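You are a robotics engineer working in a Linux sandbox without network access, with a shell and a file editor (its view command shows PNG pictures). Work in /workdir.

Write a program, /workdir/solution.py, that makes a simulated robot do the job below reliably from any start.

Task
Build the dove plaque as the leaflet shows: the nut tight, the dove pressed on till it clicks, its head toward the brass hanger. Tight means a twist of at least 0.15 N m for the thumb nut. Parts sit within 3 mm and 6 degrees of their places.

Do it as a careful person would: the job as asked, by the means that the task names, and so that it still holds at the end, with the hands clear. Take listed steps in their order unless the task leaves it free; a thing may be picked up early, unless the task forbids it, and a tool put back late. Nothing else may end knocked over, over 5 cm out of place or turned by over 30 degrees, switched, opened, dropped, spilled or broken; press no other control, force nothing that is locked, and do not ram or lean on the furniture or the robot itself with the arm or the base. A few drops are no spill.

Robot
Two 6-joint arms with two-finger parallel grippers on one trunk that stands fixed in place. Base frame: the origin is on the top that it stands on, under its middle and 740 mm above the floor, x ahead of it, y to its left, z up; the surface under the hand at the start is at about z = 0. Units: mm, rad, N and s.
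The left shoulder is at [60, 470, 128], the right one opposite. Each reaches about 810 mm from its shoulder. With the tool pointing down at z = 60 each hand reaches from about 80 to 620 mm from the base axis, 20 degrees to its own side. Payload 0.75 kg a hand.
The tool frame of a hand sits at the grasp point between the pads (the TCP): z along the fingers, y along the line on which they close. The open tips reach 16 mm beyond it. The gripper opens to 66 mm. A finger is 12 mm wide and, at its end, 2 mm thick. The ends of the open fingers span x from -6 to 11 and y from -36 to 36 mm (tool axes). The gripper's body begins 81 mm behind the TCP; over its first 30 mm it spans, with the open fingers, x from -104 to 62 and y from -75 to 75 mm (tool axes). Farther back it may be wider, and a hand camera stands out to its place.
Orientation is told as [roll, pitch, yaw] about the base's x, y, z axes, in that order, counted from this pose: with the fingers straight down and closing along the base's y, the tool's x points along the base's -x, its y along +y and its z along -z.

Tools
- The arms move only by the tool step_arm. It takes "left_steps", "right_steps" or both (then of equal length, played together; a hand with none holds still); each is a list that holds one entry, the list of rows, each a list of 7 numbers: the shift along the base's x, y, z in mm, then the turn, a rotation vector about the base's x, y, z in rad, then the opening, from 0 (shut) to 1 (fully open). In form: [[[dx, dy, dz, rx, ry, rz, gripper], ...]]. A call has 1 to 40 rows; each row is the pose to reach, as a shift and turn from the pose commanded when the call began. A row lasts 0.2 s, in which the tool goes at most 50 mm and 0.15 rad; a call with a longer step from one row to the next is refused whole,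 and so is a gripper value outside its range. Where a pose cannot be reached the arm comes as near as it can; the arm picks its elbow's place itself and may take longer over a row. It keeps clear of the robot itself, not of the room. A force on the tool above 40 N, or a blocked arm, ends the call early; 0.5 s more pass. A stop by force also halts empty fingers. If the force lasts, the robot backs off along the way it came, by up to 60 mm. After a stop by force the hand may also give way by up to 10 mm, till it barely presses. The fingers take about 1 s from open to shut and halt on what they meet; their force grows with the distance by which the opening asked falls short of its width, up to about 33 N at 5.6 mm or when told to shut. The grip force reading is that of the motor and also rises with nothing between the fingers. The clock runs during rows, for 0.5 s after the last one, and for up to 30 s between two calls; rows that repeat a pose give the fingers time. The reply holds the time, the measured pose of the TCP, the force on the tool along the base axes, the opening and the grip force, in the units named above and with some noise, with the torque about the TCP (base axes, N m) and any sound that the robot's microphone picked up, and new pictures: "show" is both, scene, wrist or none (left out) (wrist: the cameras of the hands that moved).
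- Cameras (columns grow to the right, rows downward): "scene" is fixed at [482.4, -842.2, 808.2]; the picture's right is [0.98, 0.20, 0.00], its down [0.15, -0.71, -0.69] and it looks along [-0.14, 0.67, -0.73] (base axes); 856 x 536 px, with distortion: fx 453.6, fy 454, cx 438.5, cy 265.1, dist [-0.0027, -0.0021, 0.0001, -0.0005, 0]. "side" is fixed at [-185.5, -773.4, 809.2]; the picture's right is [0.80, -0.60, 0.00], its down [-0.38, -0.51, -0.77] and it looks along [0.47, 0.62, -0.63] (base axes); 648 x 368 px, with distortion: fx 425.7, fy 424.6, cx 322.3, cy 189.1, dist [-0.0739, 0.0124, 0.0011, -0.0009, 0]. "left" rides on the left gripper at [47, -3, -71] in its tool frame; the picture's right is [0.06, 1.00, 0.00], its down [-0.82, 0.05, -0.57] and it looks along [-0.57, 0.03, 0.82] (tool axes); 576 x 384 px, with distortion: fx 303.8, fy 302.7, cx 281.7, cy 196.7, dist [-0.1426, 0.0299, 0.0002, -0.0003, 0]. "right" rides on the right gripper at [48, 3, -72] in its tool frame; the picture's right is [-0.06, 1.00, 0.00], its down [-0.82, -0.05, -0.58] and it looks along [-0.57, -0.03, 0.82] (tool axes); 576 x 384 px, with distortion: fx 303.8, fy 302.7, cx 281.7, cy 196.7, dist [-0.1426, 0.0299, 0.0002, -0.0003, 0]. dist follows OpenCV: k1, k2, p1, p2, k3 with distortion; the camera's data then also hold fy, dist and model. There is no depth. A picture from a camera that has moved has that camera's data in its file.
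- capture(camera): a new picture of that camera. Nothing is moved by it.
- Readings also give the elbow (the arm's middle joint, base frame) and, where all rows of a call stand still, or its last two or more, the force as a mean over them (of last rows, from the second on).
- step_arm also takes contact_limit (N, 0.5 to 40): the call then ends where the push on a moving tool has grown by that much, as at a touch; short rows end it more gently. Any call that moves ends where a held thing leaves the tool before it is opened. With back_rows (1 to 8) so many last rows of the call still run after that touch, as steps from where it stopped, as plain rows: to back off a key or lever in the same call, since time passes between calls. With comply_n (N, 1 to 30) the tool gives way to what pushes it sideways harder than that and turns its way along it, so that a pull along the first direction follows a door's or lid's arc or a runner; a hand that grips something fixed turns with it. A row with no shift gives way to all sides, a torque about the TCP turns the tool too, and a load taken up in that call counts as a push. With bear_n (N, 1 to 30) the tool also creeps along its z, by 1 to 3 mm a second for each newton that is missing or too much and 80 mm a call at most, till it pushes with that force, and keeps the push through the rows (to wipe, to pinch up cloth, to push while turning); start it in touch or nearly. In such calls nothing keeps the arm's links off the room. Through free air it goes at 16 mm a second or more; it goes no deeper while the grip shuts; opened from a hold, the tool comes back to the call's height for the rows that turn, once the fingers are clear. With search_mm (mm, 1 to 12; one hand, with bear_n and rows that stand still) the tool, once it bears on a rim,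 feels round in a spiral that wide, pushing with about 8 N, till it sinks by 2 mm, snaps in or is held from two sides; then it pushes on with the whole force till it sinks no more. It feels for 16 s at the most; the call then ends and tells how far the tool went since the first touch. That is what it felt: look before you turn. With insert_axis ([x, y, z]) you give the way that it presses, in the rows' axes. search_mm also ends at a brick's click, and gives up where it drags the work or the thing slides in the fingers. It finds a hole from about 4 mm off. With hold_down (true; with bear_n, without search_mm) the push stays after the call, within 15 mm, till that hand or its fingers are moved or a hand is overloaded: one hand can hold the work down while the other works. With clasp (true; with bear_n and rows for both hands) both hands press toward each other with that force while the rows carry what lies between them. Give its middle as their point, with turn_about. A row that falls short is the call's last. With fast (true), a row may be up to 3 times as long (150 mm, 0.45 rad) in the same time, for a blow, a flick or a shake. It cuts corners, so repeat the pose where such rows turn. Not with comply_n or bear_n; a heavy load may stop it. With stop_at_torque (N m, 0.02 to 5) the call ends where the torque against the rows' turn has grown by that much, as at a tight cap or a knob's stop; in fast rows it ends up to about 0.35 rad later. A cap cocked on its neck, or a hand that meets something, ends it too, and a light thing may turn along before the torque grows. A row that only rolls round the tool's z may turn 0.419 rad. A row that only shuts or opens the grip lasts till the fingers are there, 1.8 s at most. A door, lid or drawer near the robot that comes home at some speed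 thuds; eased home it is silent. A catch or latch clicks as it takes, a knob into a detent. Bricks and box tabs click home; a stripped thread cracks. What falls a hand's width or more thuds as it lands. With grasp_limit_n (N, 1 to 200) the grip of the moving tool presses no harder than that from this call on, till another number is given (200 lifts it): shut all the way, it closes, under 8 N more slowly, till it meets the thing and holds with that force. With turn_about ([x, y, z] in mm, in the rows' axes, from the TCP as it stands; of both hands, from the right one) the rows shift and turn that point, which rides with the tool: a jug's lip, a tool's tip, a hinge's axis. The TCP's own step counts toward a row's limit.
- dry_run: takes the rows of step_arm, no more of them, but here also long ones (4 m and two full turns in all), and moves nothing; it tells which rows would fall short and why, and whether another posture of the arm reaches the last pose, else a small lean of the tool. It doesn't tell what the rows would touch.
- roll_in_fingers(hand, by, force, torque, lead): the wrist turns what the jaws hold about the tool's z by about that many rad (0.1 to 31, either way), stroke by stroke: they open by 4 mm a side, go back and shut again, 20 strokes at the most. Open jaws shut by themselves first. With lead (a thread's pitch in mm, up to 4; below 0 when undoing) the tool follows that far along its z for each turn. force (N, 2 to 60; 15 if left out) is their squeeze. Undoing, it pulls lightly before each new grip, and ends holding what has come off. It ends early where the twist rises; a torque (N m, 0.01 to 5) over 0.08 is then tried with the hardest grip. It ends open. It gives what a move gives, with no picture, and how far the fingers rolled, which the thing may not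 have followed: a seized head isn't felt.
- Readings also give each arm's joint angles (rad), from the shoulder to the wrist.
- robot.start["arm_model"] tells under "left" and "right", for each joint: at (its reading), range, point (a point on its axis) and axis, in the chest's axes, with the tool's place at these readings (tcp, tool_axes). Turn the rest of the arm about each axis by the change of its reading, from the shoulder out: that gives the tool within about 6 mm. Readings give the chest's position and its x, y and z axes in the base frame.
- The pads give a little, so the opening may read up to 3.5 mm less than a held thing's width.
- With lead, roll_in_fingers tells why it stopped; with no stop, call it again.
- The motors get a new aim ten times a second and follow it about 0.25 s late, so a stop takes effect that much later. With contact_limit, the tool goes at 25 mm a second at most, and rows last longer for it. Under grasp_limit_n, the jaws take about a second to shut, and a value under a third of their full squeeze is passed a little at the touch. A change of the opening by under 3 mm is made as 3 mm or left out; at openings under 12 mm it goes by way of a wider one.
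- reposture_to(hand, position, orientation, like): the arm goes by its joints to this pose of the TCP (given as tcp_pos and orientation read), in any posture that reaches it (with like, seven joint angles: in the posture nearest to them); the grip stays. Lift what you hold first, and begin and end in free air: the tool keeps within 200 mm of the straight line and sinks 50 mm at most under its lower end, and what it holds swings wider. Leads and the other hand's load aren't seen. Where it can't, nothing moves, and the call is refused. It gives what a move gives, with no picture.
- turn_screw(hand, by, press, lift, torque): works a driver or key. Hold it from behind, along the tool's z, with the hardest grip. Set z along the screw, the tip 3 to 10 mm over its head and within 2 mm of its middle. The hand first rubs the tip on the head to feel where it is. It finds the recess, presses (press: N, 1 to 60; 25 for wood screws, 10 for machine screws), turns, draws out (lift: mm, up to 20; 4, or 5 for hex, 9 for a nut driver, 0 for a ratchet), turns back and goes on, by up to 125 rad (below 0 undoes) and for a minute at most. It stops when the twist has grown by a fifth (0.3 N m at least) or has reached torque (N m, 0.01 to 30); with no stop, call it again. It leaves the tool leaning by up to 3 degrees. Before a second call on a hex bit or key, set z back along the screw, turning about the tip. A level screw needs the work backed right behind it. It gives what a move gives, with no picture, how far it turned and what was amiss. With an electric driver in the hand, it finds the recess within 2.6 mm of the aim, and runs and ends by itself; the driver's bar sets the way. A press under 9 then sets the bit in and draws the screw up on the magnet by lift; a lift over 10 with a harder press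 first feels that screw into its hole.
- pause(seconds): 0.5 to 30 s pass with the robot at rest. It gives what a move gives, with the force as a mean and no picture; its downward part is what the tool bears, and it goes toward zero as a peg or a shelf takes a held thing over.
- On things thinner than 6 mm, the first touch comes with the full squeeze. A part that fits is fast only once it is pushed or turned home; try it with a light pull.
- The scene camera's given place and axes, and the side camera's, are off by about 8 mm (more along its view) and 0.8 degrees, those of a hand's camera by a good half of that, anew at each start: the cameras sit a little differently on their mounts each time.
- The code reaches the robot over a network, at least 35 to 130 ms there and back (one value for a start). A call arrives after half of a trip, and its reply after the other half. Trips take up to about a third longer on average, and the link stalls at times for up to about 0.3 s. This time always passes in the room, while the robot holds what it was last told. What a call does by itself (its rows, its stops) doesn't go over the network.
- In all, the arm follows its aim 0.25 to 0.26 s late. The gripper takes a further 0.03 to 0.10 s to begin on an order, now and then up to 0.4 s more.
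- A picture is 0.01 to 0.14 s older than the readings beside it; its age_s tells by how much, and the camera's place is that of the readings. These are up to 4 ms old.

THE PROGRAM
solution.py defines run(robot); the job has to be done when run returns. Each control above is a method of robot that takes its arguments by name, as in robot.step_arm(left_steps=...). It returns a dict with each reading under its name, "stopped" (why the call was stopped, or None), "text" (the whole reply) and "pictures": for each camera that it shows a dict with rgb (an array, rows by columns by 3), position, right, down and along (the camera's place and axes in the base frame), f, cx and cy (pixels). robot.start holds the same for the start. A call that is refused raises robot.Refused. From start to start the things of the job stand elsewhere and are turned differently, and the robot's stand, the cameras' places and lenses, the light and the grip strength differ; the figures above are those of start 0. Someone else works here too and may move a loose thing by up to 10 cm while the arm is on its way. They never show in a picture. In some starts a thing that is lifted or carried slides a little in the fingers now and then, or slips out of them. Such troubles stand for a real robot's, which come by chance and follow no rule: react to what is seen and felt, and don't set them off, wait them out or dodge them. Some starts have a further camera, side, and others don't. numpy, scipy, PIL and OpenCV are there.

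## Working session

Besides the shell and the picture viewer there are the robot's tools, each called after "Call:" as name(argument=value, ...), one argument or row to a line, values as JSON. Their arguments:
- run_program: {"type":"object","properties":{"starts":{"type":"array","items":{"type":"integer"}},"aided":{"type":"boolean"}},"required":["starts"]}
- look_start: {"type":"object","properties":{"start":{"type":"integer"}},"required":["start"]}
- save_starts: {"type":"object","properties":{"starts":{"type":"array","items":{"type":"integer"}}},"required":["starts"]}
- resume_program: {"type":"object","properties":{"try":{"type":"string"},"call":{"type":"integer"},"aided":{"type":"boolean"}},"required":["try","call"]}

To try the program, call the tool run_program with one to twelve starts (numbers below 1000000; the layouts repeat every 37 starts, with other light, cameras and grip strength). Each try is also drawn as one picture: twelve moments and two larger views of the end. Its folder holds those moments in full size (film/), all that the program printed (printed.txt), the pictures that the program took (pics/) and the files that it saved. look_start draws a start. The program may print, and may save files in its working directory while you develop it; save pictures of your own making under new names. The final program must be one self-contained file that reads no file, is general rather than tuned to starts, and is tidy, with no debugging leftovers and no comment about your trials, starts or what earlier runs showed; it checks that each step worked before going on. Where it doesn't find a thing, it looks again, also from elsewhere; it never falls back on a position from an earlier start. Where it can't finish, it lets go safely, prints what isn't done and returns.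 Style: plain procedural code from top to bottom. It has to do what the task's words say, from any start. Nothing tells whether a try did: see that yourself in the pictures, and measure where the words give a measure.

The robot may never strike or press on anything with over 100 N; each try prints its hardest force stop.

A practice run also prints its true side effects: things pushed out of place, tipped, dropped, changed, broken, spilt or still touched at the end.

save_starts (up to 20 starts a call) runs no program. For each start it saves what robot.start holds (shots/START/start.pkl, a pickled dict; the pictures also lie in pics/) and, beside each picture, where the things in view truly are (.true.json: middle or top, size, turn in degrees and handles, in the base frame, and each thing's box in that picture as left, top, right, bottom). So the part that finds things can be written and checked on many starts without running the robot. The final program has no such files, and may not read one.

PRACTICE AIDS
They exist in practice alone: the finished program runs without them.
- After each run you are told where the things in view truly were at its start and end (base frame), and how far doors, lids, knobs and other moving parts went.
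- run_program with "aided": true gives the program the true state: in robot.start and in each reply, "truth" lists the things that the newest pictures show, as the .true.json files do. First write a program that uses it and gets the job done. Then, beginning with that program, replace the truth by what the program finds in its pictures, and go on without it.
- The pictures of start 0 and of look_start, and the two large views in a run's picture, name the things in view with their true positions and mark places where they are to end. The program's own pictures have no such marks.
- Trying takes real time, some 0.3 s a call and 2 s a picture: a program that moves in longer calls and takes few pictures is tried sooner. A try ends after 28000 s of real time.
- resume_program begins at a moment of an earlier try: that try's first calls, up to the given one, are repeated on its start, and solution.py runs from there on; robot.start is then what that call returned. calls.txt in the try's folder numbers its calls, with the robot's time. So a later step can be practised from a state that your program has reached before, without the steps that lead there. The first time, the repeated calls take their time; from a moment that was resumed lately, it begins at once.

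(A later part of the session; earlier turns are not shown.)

```bash
cd /workdir && cat src/70_find*
```

```text
# ---------------------------------------------------------------- finding the things

SURVEY_CENTRE, SURVEY_RADIUS = (300, 0), 700
RAYS = ("long ray", "short ray")


def plate_scene(table, frame=np.eye(4)):
    """The plate at a pose, with what has been put on it."""
    return [(MODELS["plate"], frame)] + [(MODELS[thing.kind], frame @ thing.seat) for thing in table.fitted]


def fit_plate(shot, table, frame, spread, reaches, others=()):
    """Fits the plate by its own edges and, once the disc hides its teeth, by those of the plainer things on it."""
    scene = plate_scene(table, frame)
    helpers = [number for number, thing in enumerate(table.fitted, 1) if thing.kind != "long ray" and len(table.fitted) > 12]
    return fit_thing([shot], scene + list(others), [0] + helpers, leash(spread), reaches, riders=range(len(scene)))


def stripes_agree(shot, frame):
    """Whether the stripes that should be white at this pose of the plate are paler than the others."""
    points = [[carry(flat(0, 0, k * SLOT_ANGLE), (r, 0, PLATE_TOP)) for r in range(63, 90, 3)] for k in range(12)]
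    pixels = pixels_of(shot, frame, points)
    maps = colour_maps(shot)
    shown = 1 - sample(np.maximum(maps[FINGER], maps[BLUE]), pixels, outside=1) + 1e-6
    paleness = sample(shot.rgb[..., 2] / (shot.rgb[..., 0] + 5), pixels)
    return np.average(paleness[::2], weights=shown[::2]) >= np.average(paleness[1::2], weights=shown[1::2])


def see_plate(shot, table, others=(), rough=False):
    """Fits the plate in a shot, searching round its last place if need be. Its yaw is told within a sixth of a turn."""
    spread = [30, 30, 30, 0.1, 0.1, 0.1] if rough else [10, 10, 3, 0.01, 0.01, 0.1]

    def fits():
        if not rough:
            yield fit_plate(shot, table, table.plate, spread, (7, 5, 3, 1.5), others)
        yaws = yaw_of(table.plate) + np.radians(np.arange(-15, 15, 3))
        for _, frame in search([shot], plate_scene(table), BLUE, PLATE_TOP, table.plate[:2, 3], 130, yaws, 2, (0, 12))[:3]:
            if not stripes_agree(shot, frame):
                frame = frame @ flat(0, 0, np.copysign(SLOT_ANGLE, yaw_of(inv(frame) @ table.plate)))
            yield fit_plate(shot, table, frame, spread, (7, 7, 7, 5, 3, 1.5), others)

    passable = []
    for fit in fits():
        if fit.count > 60 and fit.share > (0.7 if rough else 0.55):
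            passable.append(fit)
            if fit.share > 0.75:
                break
    return max(passable, key=lambda fit: fit.share, default=None)


def watch_plate(shot, table, others=()):
    """Notes where a shot shows the plate; gives its pose with the height and tilt that the arm's errors lend it."""
    fit = see_plate(shot, table, others=others)
    if fit is None:
        raise Lost("the back plate is not where it was")
    print("  plate", shot.n, "share %.2f n %d" % (fit.share, fit.count), six(inv(table.plate) @ fit.frame) * K6)  # DEV
    table.plate = levelled(fit.frame)
    return fit.frame


def plate_views(arm, table):
    """Looks at the plate from many sides; gives the readings and the fit of each view."""
    views = []
    for roll, distance, lean in ((-2.4, 260, 0), (-1.2, 380, 0.55), (0, 430, 0.55), (1.2, 380, 0.55), (2.9, 400, 1.1),
                                 (2.4, 240, 0), (0, 260, 0)):
        tool = view_pose(arm, table, table.plate[:3, 3], distance, roll, lean)
        if tool is not None:
            travel(arm, table, tool)
            shot = look(arm)
            fit = see_plate(shot, table, rough=True)
            if fit:
                table.plate = levelled(fit.frame)
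                views.append((arm, shot.joints, altered(fit, frame=inv(shot.camera) @ fit.frame)))
    return views


def corrected(arm, values):
    """An arm's stand, joint errors and camera mount, changed by 17 numbers."""
    stand = pose(SHOULDER[arm.hand] + values[12:15], (*values[15:17], 0)) @ pose(-SHOULDER[arm.hand])
    return stand, values[:6], arm.mount @ from_six(values[6:12])


def calibrate(arms, table):
    """Finds how each arm's readings are off from views of the plate, which lies level on the table."""
    views = [view for arm in arms for view in plate_views(arm, table)]
    slack = np.diag([0.3 ** 2] * 3 + [0.0015 ** 2] * 3)
    weights = [np.linalg.cholesky(inv(0.5 * inv(fit.information + 1e-6 * np.eye(6)) + slack)).T for _, _, fit in views]
    own = [0.025, 0.015, 0.015, 0.04, 0.03, 0.04] + [0.8] * 3 + [0.006] * 3 + [4, 4, 3, 0.006, 0.006]
    spread = np.array(own + own + [50, 50, 0.2])

    def misses(scaled):
        values = scaled * spread
        plate = table.plate @ flat(*values[34:])
        changes = {arm.hand: corrected(arm, part) for arm, part in zip(arms, values[:34].reshape(2, 17))}
        result = [scaled]
        for (arm, joints, fit), weight in zip(views, weights):
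            stand, errors, mount = changes[arm.hand]
            result.append(weight @ six(inv(stand @ tool_pose(arm.hand, joints + errors) @ mount @ fit.frame) @ plate))
        return np.concatenate(result)

    solution = least_squares(misses, np.zeros(len(spread)))
    values = solution.x * spread
    print("calibration", len(views), "cost %.1f" % solution.cost, norm(solution.fun[37:].reshape(-1, 6), axis=1))  # DEV
    if solution.cost > 12 * len(views) or min(sum(view[0] is arm for view in views) for arm in arms) < 4:
        raise Mishap("the views of the plate do not agree")
    table.plate, table.calibrated = table.plate @ flat(*values[34:]), True
    for arm, part in zip(arms, values[:34].reshape(2, 17)):
        arm.stand, arm.errors, arm.mount = corrected(arm, part)
        take_readings(arm, arm.reply)


# For each kind of loose thing: how many there are, its tone, the height of its face and in how many turns it is sought.
KINDS = {"long ray": (6, GOLD, 10, 48), "short ray": (6, WHITE, 10, 40), "disc": (1, RED, 5, 1), "nut": (1, GOLD, 8, 1),
         "dove": (1, WHITE, 7, 40)}
LYING = leash([10, 10, 1, 0.005, 0.005, 0.2])


def best_views(shots, kind, frame):
    """The shots that show a place best, three at most."""
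    outline = np.insert(MODELS[kind][0].corners, 2, 8, axis=1)
    shown = [1 - sample(colour_maps(shot)[FINGER], pixels_of(shot, frame, [outline]), 1).mean() for shot in shots]
    merit = np.array([share ** 3 * sharpness(shot, frame[:3, 3]) for shot, share in zip(shots, shown)])
    return [shots[index] for index in np.argsort(-merit)[:3] if merit[index] >= 0.3 * merit.max()]


def likely_places(shots, kind, centre, radius, step, height=0):
    """Where the shots have the tone and about the shape of a thing that lies at that height, as (score, pose)."""
    _, tone, z, turns = KINDS[kind]
    yaws = np.arange(turns) * 2 * np.pi / turns
    places = search(shots, [(MODELS[kind], np.eye(4))], tone, z + height, centre, radius, yaws, step, (3, 12))
    return [(score, raised(frame, height)) for score, frame in places]


def sightings(shots, kind):
    """Where things of a kind seem to lie flat on the table, each with a merit of 1 at best."""
    for score, frame in likely_places(shots, kind, SURVEY_CENTRE, SURVEY_RADIUS, 3)[:3 * KINDS[kind][0] + 5]:
        fits = [fit_part([shot], [], kind, frame, LYING) for shot in best_views(shots, kind, frame)]
        yield Record(kind=kind, frame=max(fits, key=lambda fit: fit.count).frame,
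                     merit=(score + np.mean([fit.share for fit in fits])) / 2)


def middle_of(kind):
    return np.array([np.mean(FOOTPRINTS[kind], axis=0)[0], 0, 0])


def height_of(thing):
    return carry(thing.frame, middle_of(thing.kind))[2]


def unexplained(shots, table, kind, sought=None):
    """The shots with the tone of a kind only where something shows that no known thing but the sought one accounts for."""
    tone = KINDS[kind][1]
    scene = plate_scene(table, table.plate) + [(MODELS[thing.kind], thing.frame) for thing in table.loose if thing is not sought]
    scene += [(MODELS["hanger"][:1], table.plate @ flat(0, 0, k * SLOT_ANGLE)) for k in range(0, 12, 2) if kind == "nut"]
    result = []
    for shot in shots:
        maps, (labels, tones, _) = colour_maps(shot), render(shot, scene)
        unlike, free = (1 - cv2.dilate(mask.astype(np.float32), np.ones((5, 5)))
                        for mask in (np.isin(tones[labels], (tone, GOLD, WOOD)), labels > 0))
        anything = maps[NOT_TABLE] - maps[FINGER] - maps[BLUE] - maps[RED]
        result.append(altered(shot, maps={**maps, tone: np.maximum(maps[tone] * unlike, anything * free)}))
    return result


def fit_askew(shots, kind, frame):
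    """Fits a thing that the first shot shows about at a pose, but that may lie on others or, if a ray, on its edge."""
    middle = middle_of(kind) + (0, 0, KINDS[kind][2])
    sight = shots[0].camera[:3, 3] - carry(frame, middle)
    guesses = [shifted(frame, sight / sight[2] * (z - carry(frame, middle_of(kind))[2])) for z in (0, 10, 20)]
    if kind in RAYS:
        guesses += [levelled(guesses[1]) @ pose((0, 6 * side, 6.4), (0, -0.07, 0)) @ pose(turn=(side * np.pi / 2, 0, 0))
                    for side in (1, -1)]
    fit = max((fit_part(shots, [], kind, guess, leash([4, 4, 4, 0.05, 0.1, 0.1], middle), (12, 8, 5, 3, 1.5))
               for guess in guesses), key=lambda fit: fit.share * min(fit.count, 60))
    toned = np.concatenate([shot.maps[KINDS[kind][1]][render(shot, [(MODELS[kind], fit.frame)])[0] > 1] for shot in shots])
    print("  askew", kind, shots[0].n, "share %.2f n %d tilt %.2f toned %.2f" % (fit.share, fit.count, tilt_of(fit.frame), toned.sum() / (len(toned) + 1)), carry(fit.frame, middle_of(kind) + (0, 0, 6)), truth_near(fit.frame))  # DEV
    if tilt_of(fit.frame) > 1.2:
        fit.frame = levelled(fit.frame @ pose((0, 0, RAY_HEIGHT / 2)))
    return Record(kind=kind, frame=fit.frame, merit=fit.share * (fit.count > 30 and toned.mean() > 0.35))


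def stray_places(shots, table, kind, centre, radius, step):
    """The four places on the table at most where the shots show something unexplained that may be of this kind."""
    return [frame for score, frame in likely_places(shots, kind, centre, radius, step, 6)
            if score > 0.25 and has_room(table, circles(kind, frame), -10)][:4]


def find_stray(shots, table, kind, place):
    """Seeks a thing in any posture round a place, in what close shots from several sides leave unexplained."""
    for first in range(len(shots)):
        ordered = shots[first:] + shots[:first]
        found = [fit_askew(ordered, kind, frame) for frame in stray_places(ordered[:1], table, kind, place[:2, 3], 140, 2)]
        found = [thing for thing in found if thing.merit > 0.6 and height_of(thing) > -5]
        if found:
            return max(found, key=lambda thing: thing.merit)
    return None


def opened(mask, width):
    return cv2.morphologyEx(mask, cv2.MORPH_OPEN, cv2.getStructuringElement(cv2.MORPH_ELLIPSE, (width, width)))


def front_edge(points):
    """The straight edge of an outline that faces the robot, as a pose at its middle and its length."""
    def line_at(yaw):
        depths = turned(points, -yaw)[:, 0]
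        fronts = depths.min() + np.arange(0, 140, 2)
        counts = (abs(depths - fronts[:, None]) < 4).sum(axis=1)
        return counts.max(), yaw, fronts[counts.argmax()]

    _, yaw, front = max(line_at(yaw) for yaw in np.radians(np.arange(-60, 60, 0.5)))
    depths, along = turned(points, -yaw).T
    along = along[abs(depths - front - 20) < 20]
    return flat(0, 0, yaw) @ pose((front, (along.min() + along.max()) / 2, 0)), np.ptp(along)


def map_table(shots, table):
    """Finds the table top's outline, and the leaflet as the largest thing that stands on it."""
    half, step = SURVEY_RADIUS // 4, 4
    corner = np.array(SURVEY_CENTRE) - half * step

    def largest(mask):
        patches = cv2.findContours(mask, cv2.RETR_EXTERNAL, cv2.CHAIN_APPROX_NONE)[0]
        if not patches:
            raise Mishap("the table top and the leaflet were not made out")
        return max(patches, key=cv2.contourArea)

    bare = opened((cv2.medianBlur(overhead(shots, TABLE, SURVEY_CENTRE, half, step, 0)[0], 3) > 0.4).astype(np.uint8), 5)
    hull = cv2.convexHull(largest(bare))
    table.outline = (hull * step + corner).astype(np.float32)
    covered = opened(cv2.fillConvexPoly(np.zeros_like(bare), hull, 1) & (1 - bare), 19)
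    table.leaflet, table.leaflet_width = front_edge(largest(covered)[:, 0] * step + corner)


def still_to_fit(table, kind):
    return KINDS[kind][0] - sum(thing.kind == kind for thing in table.fitted)


def on_plate(table):
    return [Record(kind=thing.kind, frame=table.plate @ thing.seat) for thing in table.fitted]


def missing(table, loose):
    """The kinds of which fewer are loose than are still to be fitted."""
    return [kind for kind in KINDS if sum(thing.kind == kind for thing in loose) < still_to_fit(table, kind)]


def list_loose(shots, table):
    """The clear sightings on the table top that do not overlap, no more of a kind than are still to be fitted.

    Long rays have the first claim, since part of one looks much like a short ray.
    """
    built, loose = [Record(kind="plate", frame=table.plate)] + on_plate(table), []
    found = [thing for kind in missing(table, []) for thing in sightings(shots, kind) if thing.merit > 0.8]
    for thing in sorted(found, key=lambda thing: -thing.merit - 0.1 * (thing.kind == "long ray")):
        footprint = circles(thing.kind, thing.frame)
        if (thing.kind in missing(table, loose) and has_room(table, footprint, -10)
                and not in_the_way(loose + built, footprint, -7)):
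            loose.append(thing)
    return loose


def look_round(arm, table):
    """Shots of the arm's side of the table from high by its own foot; each survey takes them from other places."""
    turn = 0.3 * np.sin(2.0 * table.surveys)
    views = [(bearing, 1.0) for bearing in (0.0, 0.55, 1.1, 1.6)] + [(bearing, 0.55) for bearing in (1.7, 0.9, 0.2)]
    shots = []
    arm.grip = 1.0
    for bearing, lean in views:
        tool = polar(arm, inward(arm) * (bearing + turn), 275, 310) @ pose(turn=(0, -lean, 0)) @ DOWN @ flat(0, 0, 2.85)
        if can_take(arm, table, tool):
            travel(arm, table, tool)
            shots.append(look(arm))
    return shots


def look_closely(arms, table, place):
    """Shots of a place from three sides."""
    arm = min(arms, key=lambda arm: reach_of(arm, place))
    for roll_angle in (-1.8, 0, 1.8):
        tool = view_pose(arm, table, levelled(place)[:3, 3], 300, roll_angle, 0)
        if tool is not None:
            travel(arm, table, tool)
            yield look(arm)


def seek_strays(arms, table, shots, kind):
    """Goes to look at what the shots leave unexplained, for as long as something of a kind is missing."""
    for frame in stray_places(unexplained(shots, table, kind), table, kind, SURVEY_CENTRE, SURVEY_RADIUS, 3):
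        if kind in missing(table, table.loose):
            close = list(look_closely(arms, table, frame @ pose(middle_of(kind))))
            while strays := list(filter(None, (find_stray(unexplained(close, table, other), table, other, frame)
                                               for other in missing(table, table.loose)))):
                table.loose.append(max(strays, key=lambda thing: thing.merit))


def survey(arms, table):
    """Looks over the whole table for the plate and for all that is still to be fitted."""
    shots = [shot for arm in arms for shot in look_round(arm, table)]
    table.surveys += 1
    places = search(shots, plate_scene(table), BLUE, PLATE_TOP, SURVEY_CENTRE, 400, [yaw_of(table.plate)], 4, (40, 70))
    if not places:
        raise Mishap("the back plate was not found")
    table.plate = places[0][1]
    if table.calibrated:
        watch_plate(best_views(shots, "plate", table.plate)[0], table)
    else:
        calibrate(arms, table)
        for shot in shots:
            shot.camera = true_tool(shot.arm, shot.joints) @ shot.arm.mount
    map_table(shots, table)
    table.loose = list_loose(shots, table)
    print("survey", [(t.kind[:4], round(float(t.merit), 2)) for t in table.loose], six(table.leaflet), missing(table, table.loose))  # DEV
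    for kind in missing(table, table.loose):
        seek_strays(arms, table, shots, kind)
    table.known = True
```

```bash
cd /workdir && cat src/80_hands* src/95_run*
```

```text
# ---------------------------------------------------------------- taking things and laying them down

FINGERTIPS = np.array([3.0, 0.0, 16.0])
ANY_TURN = [(turn, 0, 0.0) for turn in np.arange(16) * np.pi / 8]
RAY_TURNS = [(turn, 0, abs(turn)) for turn in (0, 0.14, -0.14, 0.4, -0.4, 0.7, -0.7)]
RAY_TURNS += [(0, 25, 1.2), (0, -25, 1.2), (np.pi, 0, 1.2), (np.pi, 25, 1.4), (np.pi, -25, 1.4)]
# How each kind is taken: where the fingertips go, in its axes; how wide it is there; how wide the fingers
# open for it; and the hand's turns about the upright, each with a shift along the thing and what speaks against it.
GRIPS = {
    "long ray": Record(spot=(47, 0, 2), width=18.5, opening=35, turns=RAY_TURNS),
    "short ray": Record(spot=(34, 0, 2), width=15.5, opening=32, turns=RAY_TURNS),
    "disc": Record(spot=(0, 0, 9), width=38, opening=56, turns=ANY_TURN),
    "nut": Record(spot=(0, 0, 2), width=27.5, opening=44, turns=ANY_TURN),
    "dove": Record(spot=(0, 0, 6.3), width=22, opening=38, turns=[(np.pi, 0, 0.0), (0, 0, 0.3)]),
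    "plate": Record(spot=(0, 0, 26), width=6, opening=34, turns=ANY_TURN),
}


def upright_grasp(kind):
    return pose(GRIPS[kind].spot) @ DOWN @ pose(-FINGERTIPS)


def grasps(kind):
    """The tool poses in which a thing can be taken, in its axes, each with what speaks against it."""
    grip = GRIPS[kind]
    for turn, along, cost in grip.turns:
        for pitch in (0, 0.15, -0.15, 0.3, -0.3, 0.5, -0.5, 0.7, -0.7):
            for sideways in (0, 0.15, -0.15, 0.3, -0.3) if grip.turns is not ANY_TURN else (0,):
                rise = 5 * abs(np.sin(pitch)) + (grip.opening / 2 - 2) * abs(np.sin(sideways))
                upright = shifted(pose(grip.spot, (0, 0, turn)), (along, 0, rise)) @ DOWN
                yield (cost + (1 + abs(pitch) + 2 * abs(sideways)) * bool(pitch or sideways),
                       upright @ pose(turn=(sideways, 0, 0)) @ pose(turn=(0, pitch, 0)) @ pose(-FINGERTIPS))


def crowding(table, thing, tool):
    """By how much other loose things reach into the room that the fingers need beside a thing."""
    places = [(3, side * (GRIPS[thing.kind].width / 2 + 4), 10) for side in (1, -1)]
    fingers = np.c_[carry(tool, places)[:, :2], (5, 5)]
    return -min([0] + [gap_between(fingers, circles(other.kind, other.frame)) for other in table.loose
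                       if other is not thing and height_of(other) > height_of(thing) - 5])


def draw_out(arm, table, thing):
    """Draws a thing away from the arm's own foot, with the fingertips resting lightly on it."""
    middle = thing.frame @ pose(middle_of(thing.kind))
    over = polar(arm, heading(arm, middle[:3, 3]), reach_of(arm, middle), max(part.top for part in MODELS[thing.kind]) + 20)
    tool = over @ pose(turn=(0, 0.9, 0)) @ DOWN @ pose(-FINGERTIPS)
    arm.grip = 0.05
    travel(arm, table, shifted(tool, over[:3, :3] @ (60, 0, 40)))
    move(arm, tool, step=8)
    command = arm.joints + arm.lead
    path = [command] * 14 + [line(arm, command, out * over[:3, 0])[-1] for out in range(3, 70, 3)]
    take_readings(arm, arm.robot.step_arm(**as_rows(arm, path), bear_n=3, insert_axis=[0, 0, -1]))
    note_stop(arm)


def plan_grasp(arms, table, thing, suits):
    """The best arm and grasp for a thing among those that suit its purpose; if it lies too cramped, it is drawn out."""
    opening, choices = GRIPS[thing.kind].opening + 8, []
    for cost, grasp in grasps(thing.kind):
        tool = thing.frame @ grasp
        for arm in arms:
            if reach_of(arm, tool) < 760 and can_take(arm, table, tool, 0.02) and suits(arm, grasp):
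                effort = reach_of(arm, tool) / 2000 + abs(aim(arm, tool)[5]) / 30 + 0.2 * cramp(arm, tool, opening)
                choices.append((cost + effort + 0.35 * crowding(table, thing, tool), arm, grasp))
    for _, arm, grasp in sorted(choices, key=lambda choice: choice[0])[:25]:
        if clears_itself(arm, table, thing.frame @ grasp, opening):
            return arm, grasp
    for arm in arms:
        if reach_of(arm, thing.frame) < 240:
            draw_out(arm, table, thing)
    raise Lost(f"the {thing.kind} cannot be reached")


def look_across(arm, table):
    """Another shot of what is under the hand, with the camera swung round to one side."""
    for angle in np.outer((1.4, 0.9, 0.5), (-1, 1)).ravel() * np.copysign(1, arm.joints[5]):
        way = np.linspace(arm.joints, arm.joints + (0, 0, 0, 0, 0, angle), 5)[1:]
        if abs(way[-1][5]) < JOINT_HIGH[5] and all(can_take(arm, table, true_tool(arm, joints)) for joints in way):
            move_joints(arm, [way[-1]])
            break
    return look(arm)


def see_thing(arm, table, thing):
    """Finds a loose thing from close above, where it lay or near by; gives the shot."""
    shot = look(arm)
    fit = fit_part([shot], [], thing.kind, thing.frame, LYING, (10, 6, 3, 1.5))
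    print("  see", thing.kind, shot.n, "share %.2f n %d" % (fit.share, fit.count), six(inv(thing.frame) @ fit.frame) * K6)  # DEV
    if fit.share > 0.8 and fit.count > 25 and height_of(thing) < 3:
        thing.frame = fit.frame
        return shot
    shots = unexplained([shot, look_across(arm, table)], table, thing.kind, thing)
    seen = fit_askew(shots, thing.kind, thing.frame)
    if seen.merit < 0.7:
        seen = find_stray(shots, table, thing.kind, thing.frame) or seen
    if seen.merit < 0.6:
        raise Lost(f"the {thing.kind} is not where it was")
    thing.frame = seen.frame if height_of(seen) > 3 else levelled(seen.frame)
    return shot


def shoulder_to(arm, height, point):
    """The tool's pose if the shoulder alone turned till a point in tool axes is at that height."""
    joints = arm.joints.copy()
    for _ in range(3):
        place = true_tool(arm, joints) @ pose(point)
        joints[1] += (place[2, 3] - height) / reach_of(arm, place)
    return true_tool(arm, joints)


def reach_down(arm, tool):
    """Goes down to a pose, after the joints have settled by the shoulder alone, but straight where its arc is too flat."""
    if reach_of(arm, tool) < 260:
        move(arm, raised(tool, 20))
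        if apart(arm.tool, tool) > 1.5:
            settle(arm, aim(arm, raised(tool, arm.tool[2, 3] - tool[2, 3])))
        move(arm, raised(tool, 6), step=6)
    else:
        move_joints(arm, [aim(arm, tool) - (0, 20 / reach_of(arm, tool), 0, 0, 0, 0)])
        for _ in range(3):
            if apart(shoulder_to(arm, tool[2, 3], (0, 0, 0)), tool) > 1.5:
                hover(arm, tool, 20)
    left = lower(arm, arm.tool[2, 3] - tool[2, 3], 4)
    print("  down", arm.tool[:3, 3] - tool[:3, 3], "reach %.0f" % reach_of(arm, tool), bearing_down(arm))  # DEV
    if left > 2.5 or apart(arm.tool, tool) > 6:
        raise Lost("the fingers did not get down round the thing")


def is_holding(arm):
    return arm.held is not None and arm.gap > GRIPS[arm.held.kind].width / 2


def close_on(arm, thing, grasp):
    """Lowers the open fingers round a thing and shuts them, which draws it into their middle.

    A ray that stands on its edge is noted as held half turned over, so that it falls flat when it is laid down.
    """
    grip = GRIPS[thing.kind]
    reach_down(arm, thing.frame @ grasp)
    set_grip(arm, 0)
    print("  gap", arm.gap, arm.tool[:3, 3] - (thing.frame @ grasp)[:3, 3])  # DEV
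    if abs(arm.gap - grip.width + 0.5) > (8 if thing.kind in RAYS else 3):
        raise Lost(f"the fingers did not shut on the {thing.kind}")
    spot = inv(arm.tool) @ thing.frame @ pose(grip.spot)
    upright = pose(spot[:3, 3] * (1, 0, 1), (0, np.arctan2(-spot[0, 2], -spot[2, 2]), 0)) @ DOWN
    turn = yaw_of(inv(upright) @ spot)
    turn = turn if grip.turns is ANY_TURN else np.pi * round(turn / np.pi)
    arm.held, arm.hold = thing, upright @ flat(0, 0, turn) @ inv(pose(grip.spot))
    if thing.kind in RAYS and arm.gap < RAY_HEIGHT + 0.8 and grasp[0, 3] > grip.spot[0] - 12:
        arm.hold = arm.hold @ pose(turn=(0.75, 0, 0)) @ pose((0, 0, -8))


def see_held(arm, shot, scene):
    """Measures how the thing sits in the fingers, where it may have swivelled or slid; the scene lies behind it."""
    shape = kind = arm.held.kind
    spot = pose(GRIPS[kind].spot) @ pose((0, 0, 4))
    if kind == "long ray":
        shot, scene, shape = altered(shot, rgb=yellowness(shot)), [], "long ray's face"
    play = 0.01 if kind == "nut" else 0.06

    def fitted(slide, sag, swivel):
        frame = arm.tool @ arm.hold @ spot @ pose((slide, 0, -sag), (0, swivel, 0)) @ inv(spot)
        return fit_part([shot], scene, shape, frame, leash([3, 1, 0.15, 0.01, play, 0.06], spot[:3, 3]), (16, 12, 6, 3, 2))

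    fit = first = fitted(0, 0, 0)
    if fit.share < 0.8:
        other = max((fitted(slide, sag, swivel * play) for slide, sag in ((0, 0), (0, 3), (0, 6), (6, 0), (-6, 0))
                     for swivel in (0, 2, -2, 4.5, -4.5)), key=lambda fit: fit.share * fit.count)
        fit = other if other.share * other.count > 1.35 * fit.share * fit.count else fit
    print("  held", shot.n, "share %.2f %.2f n %d" % (first.share, fit.share, fit.count), six(inv(arm.tool @ arm.hold @ spot) @ fit.frame @ spot) * K6, arm.gap)  # DEV
    if fit.share < 0.45:
        raise Mishap(f"the {kind} has shifted in the fingers")
    arm.hold = inv(arm.tool) @ fit.frame


def between_neighbours(shot, thing, grasp):
    """Shifts a grasp and sets its opening so that each finger comes down where the shot shows bare table."""
    grip = GRIPS[thing.kind]
    skew = abs(np.sin(yaw_of(grasp))) if thing.kind in RAYS else 0
    usual, distances = grip.opening / 2 + 9 * skew, np.arange(0, 40, 0.5)
    allowed = (distances > grip.width / 2 - 3) & (distances < usual + 4)
    places = []
    for side in (1, -1):
        tips = [[(x, side * (distance + 1), 6) for x in range(-3, 12, 2)] for distance in distances]
        taken = sample(colour_maps(shot)[NOT_TABLE], pixels_of(shot, thing.frame @ grasp, tips)).max(axis=1)
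        cost = np.minimum(gaussian_filter1d(taken, 5), 0.6) + 0.01 * abs(distances - usual)
        places.append(distances[allowed][cost[allowed].argmin()])
    print("  fingers", places)  # DEV
    return grasp @ pose((0, (places[0] - places[1]) / 2, 0)), sum(places)


def pick(arm, table, thing, grasp):
    """Looks at a loose thing from above and takes it."""
    planned = thing.frame
    arm.grip = 1.0
    travel(arm, table, thing.frame @ grasp, above=80)
    shot = see_thing(arm, table, thing)
    if GRIPS[thing.kind].turns is ANY_TURN:
        thing.frame = thing.frame @ flat(0, 0, yaw_of(inv(thing.frame) @ planned))
    change = six(inv(planned) @ thing.frame)
    if norm(change[:3]) > 20 or norm(change[3:]) > 0.3 or not can_take(arm, table, thing.frame @ grasp):
        raise Mishap(f"the {thing.kind} lies otherwise than was thought")
    grasp, opening = between_neighbours(shot, thing, grasp)
    arm.grip = min(1.0, opening / 66)
    if abs(arm.joints[5] - shot.joints[5]) > 0.1:
        travel(arm, table, thing.frame @ grasp, above=80)
    close_on(arm, thing, grasp)


def held_height(arm):
    return carry(arm.tool @ arm.hold, GRIPS[arm.held.kind].spot * np.array([1, 1, 0]))[2]


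def let_go(arm, wider=10.0):
    """Opens the fingers a little and draws them off."""
    arm.held = None
    set_grip(arm, arm.gap + wider)
    move_joints(arm, line(arm, arm.joints, -28 * arm.tool[:3, 2]), step=12)


def lay_down(arm, place):
    """Lowers the held thing onto the table at a place and lets it go."""
    move(arm, raised(place @ inv(arm.hold), 4), step=12)
    lower(arm, held_height(arm) - 1, 2)
    arm.held.frame = levelled(arm.tool @ arm.hold)
    let_go(arm)


def free_place(arm, table):
    """A place on the table for the held thing from where it is easily taken again."""
    thing = arm.held
    taken = [other for other in table.loose if other is not thing]
    taken += [Record(kind="plaque", frame=frame) for frame in (table.plate, table.bench)]
    spot = pose(GRIPS[thing.kind].spot * np.array([1, 1, 0]))
    places = [polar(arm, inward(arm) * bearing, reach, 0) @ flat(0, 0, turn) @ inv(spot)
              for bearing in np.arange(-0.4, 1.9, 0.12) for reach in range(230, 540, 35)
              for turn in np.linspace(-2.4, 2.4, 7)]
    now = arm.tool @ arm.hold
    places.sort(key=lambda place: apart(place, now) + 20 * abs(yaw_of(inv(now) @ place)))
    for gap in (30, 15):
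        for place in places:
            footprint = circles(thing.kind, place)
            if (not in_the_way(taken, footprint, gap) and has_room(table, footprint, 2.5 * gap)
                    and can_take(arm, table, place @ inv(arm.hold), 0.1) and norm((place @ spot)[:2, 3]) > 175):
                return place
    raise Mishap(f"there is no room for the {thing.kind}")


def put_aside(arm, table):
    place = free_place(arm, table)
    print("  aside", arm.held.kind, six(place))  # DEV
    travel(arm, table, place @ inv(arm.hold), above=20)
    lay_down(arm, place)


def take(arms, table, thing, suits=lambda arm, grasp: True):
    """Takes a loose thing as well as it can be had; gives the arm that holds it."""
    arm, grasp = plan_grasp(arms, table, thing, suits)
    print("take", thing.kind, arm.hand, six(thing.frame), six(inv(upright_grasp(thing.kind)) @ grasp), "call", arm.robot.calls)  # DEV
    pick(arm, table, thing, grasp)
    return arm


# ---------------------------------------------------------------- the job

STEPS_WITHOUT_GAIN = 30
MISHAPS_WITHOUT_GAIN = 10


def undone(table):
    """What is left of the job, in words."""
    left = [f"{still_to_fit(table, kind)} x {kind} to be put on" for kind in KINDS if still_to_fit(table, kind)]
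    return left + ([] if table.tight else ["the nut to be tightened"])


def free_hands(arms, table):
    """Lays down what the hands hold and lifts them clear."""
    for arm in arms:
        if is_holding(arm) and arm.held.kind == "plate":
            lay_down(arm, levelled(arm.tool @ arm.hold))
        elif is_holding(arm):
            put_aside(arm, table)
        elif arm.held is not None or arm.grip == 0:
            table.known = table.known and arm.held is None
            ease(arm)
            let_go(arm)


def next_step(arms, table):
    """Does the next thing in the leaflet's order, after picking off what lies on other things.

    The rays are looked over when a set is complete and whenever they may have been disturbed.
    """
    free_hands(arms, table)
    if not table.known:
        survey(arms, table)
    elif any(height_of(thing) > 3 for thing in table.loose):
        put_aside(take(arms, table, max(table.loose, key=height_of)), table)
    elif not table.inspected and 0 < len(table.fitted) <= 12:
        inspect_rays(arms, table)
    elif still_to_fit(table, "long ray"):
        fit_ray(arms, table, "long ray")
    elif still_to_fit(table, "short ray"):
        fit_ray(arms, table, "short ray")
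    elif still_to_fit(table, "disc"):
        slip_on(arms, table, "disc", DISC_SEAT, 70)
    elif still_to_fit(table, "nut"):
        slip_on(arms, table, "nut", THREAD_TOP, 0)
    elif not table.tight:
        tighten_nut(arms, table)
    else:
        fit_dove(arms, table)


def build(robot, arms, table):
    """Goes on step by step, trying again after a mishap, for as long as the plaque grows."""
    most = steps = mishaps = 0
    while undone(table):
        checkpoint(arms, table)  # DEV
        try:
            next_step(arms, table)
        except (Mishap, robot.Refused) as mishap:
            print("MISHAP", mishap, "call", robot.calls)  # DEV
            mishaps += 1
            table.known, table.inspected = table.known and not isinstance(mishap, Lost), False
            if mishaps > MISHAPS_WITHOUT_GAIN:
                raise Unfinished(mishap) from mishap
        steps += 1
        if len(table.fitted) + table.tight > most:
            most, steps, mishaps = len(table.fitted) + table.tight, 0, 0
        elif steps > STEPS_WITHOUT_GAIN:
            raise Unfinished("the work does not get any further")


def withdraw(robot, arms, table):
    """Lets go of everything and takes both hands clear."""
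    for _ in range(3):
        try:
            free_hands(arms, table)
            for arm in arms:
                park(arm, table)
            return
        except (Mishap, robot.Refused) as mishap:
            print("While taking the hands clear:", mishap)


def run(robot):
    robot = Spy(robot)  # DEV
    arms = [new_arm(robot, hand) for hand in HANDS]
    arms[0].other, arms[1].other = arms[1], arms[0]
    table = Record(plate=np.eye(4), bench=np.eye(4), loose=[], fitted=[], outline=None, leaflet=None, surveys=0,
                   known=False, calibrated=False, inspected=True, tight=False)
    finish(robot, arms, table)  # DEV
def finish(robot, arms, table):  # DEV
    try:
        build(robot, arms, table)
        print("The plaque is built.")
    except Unfinished as reason:
        print(f"Stopped, because {reason}. Not done:", "; ".join(undone(table)) or "the dove's place is not confirmed")
    withdraw(robot, arms, table)
```

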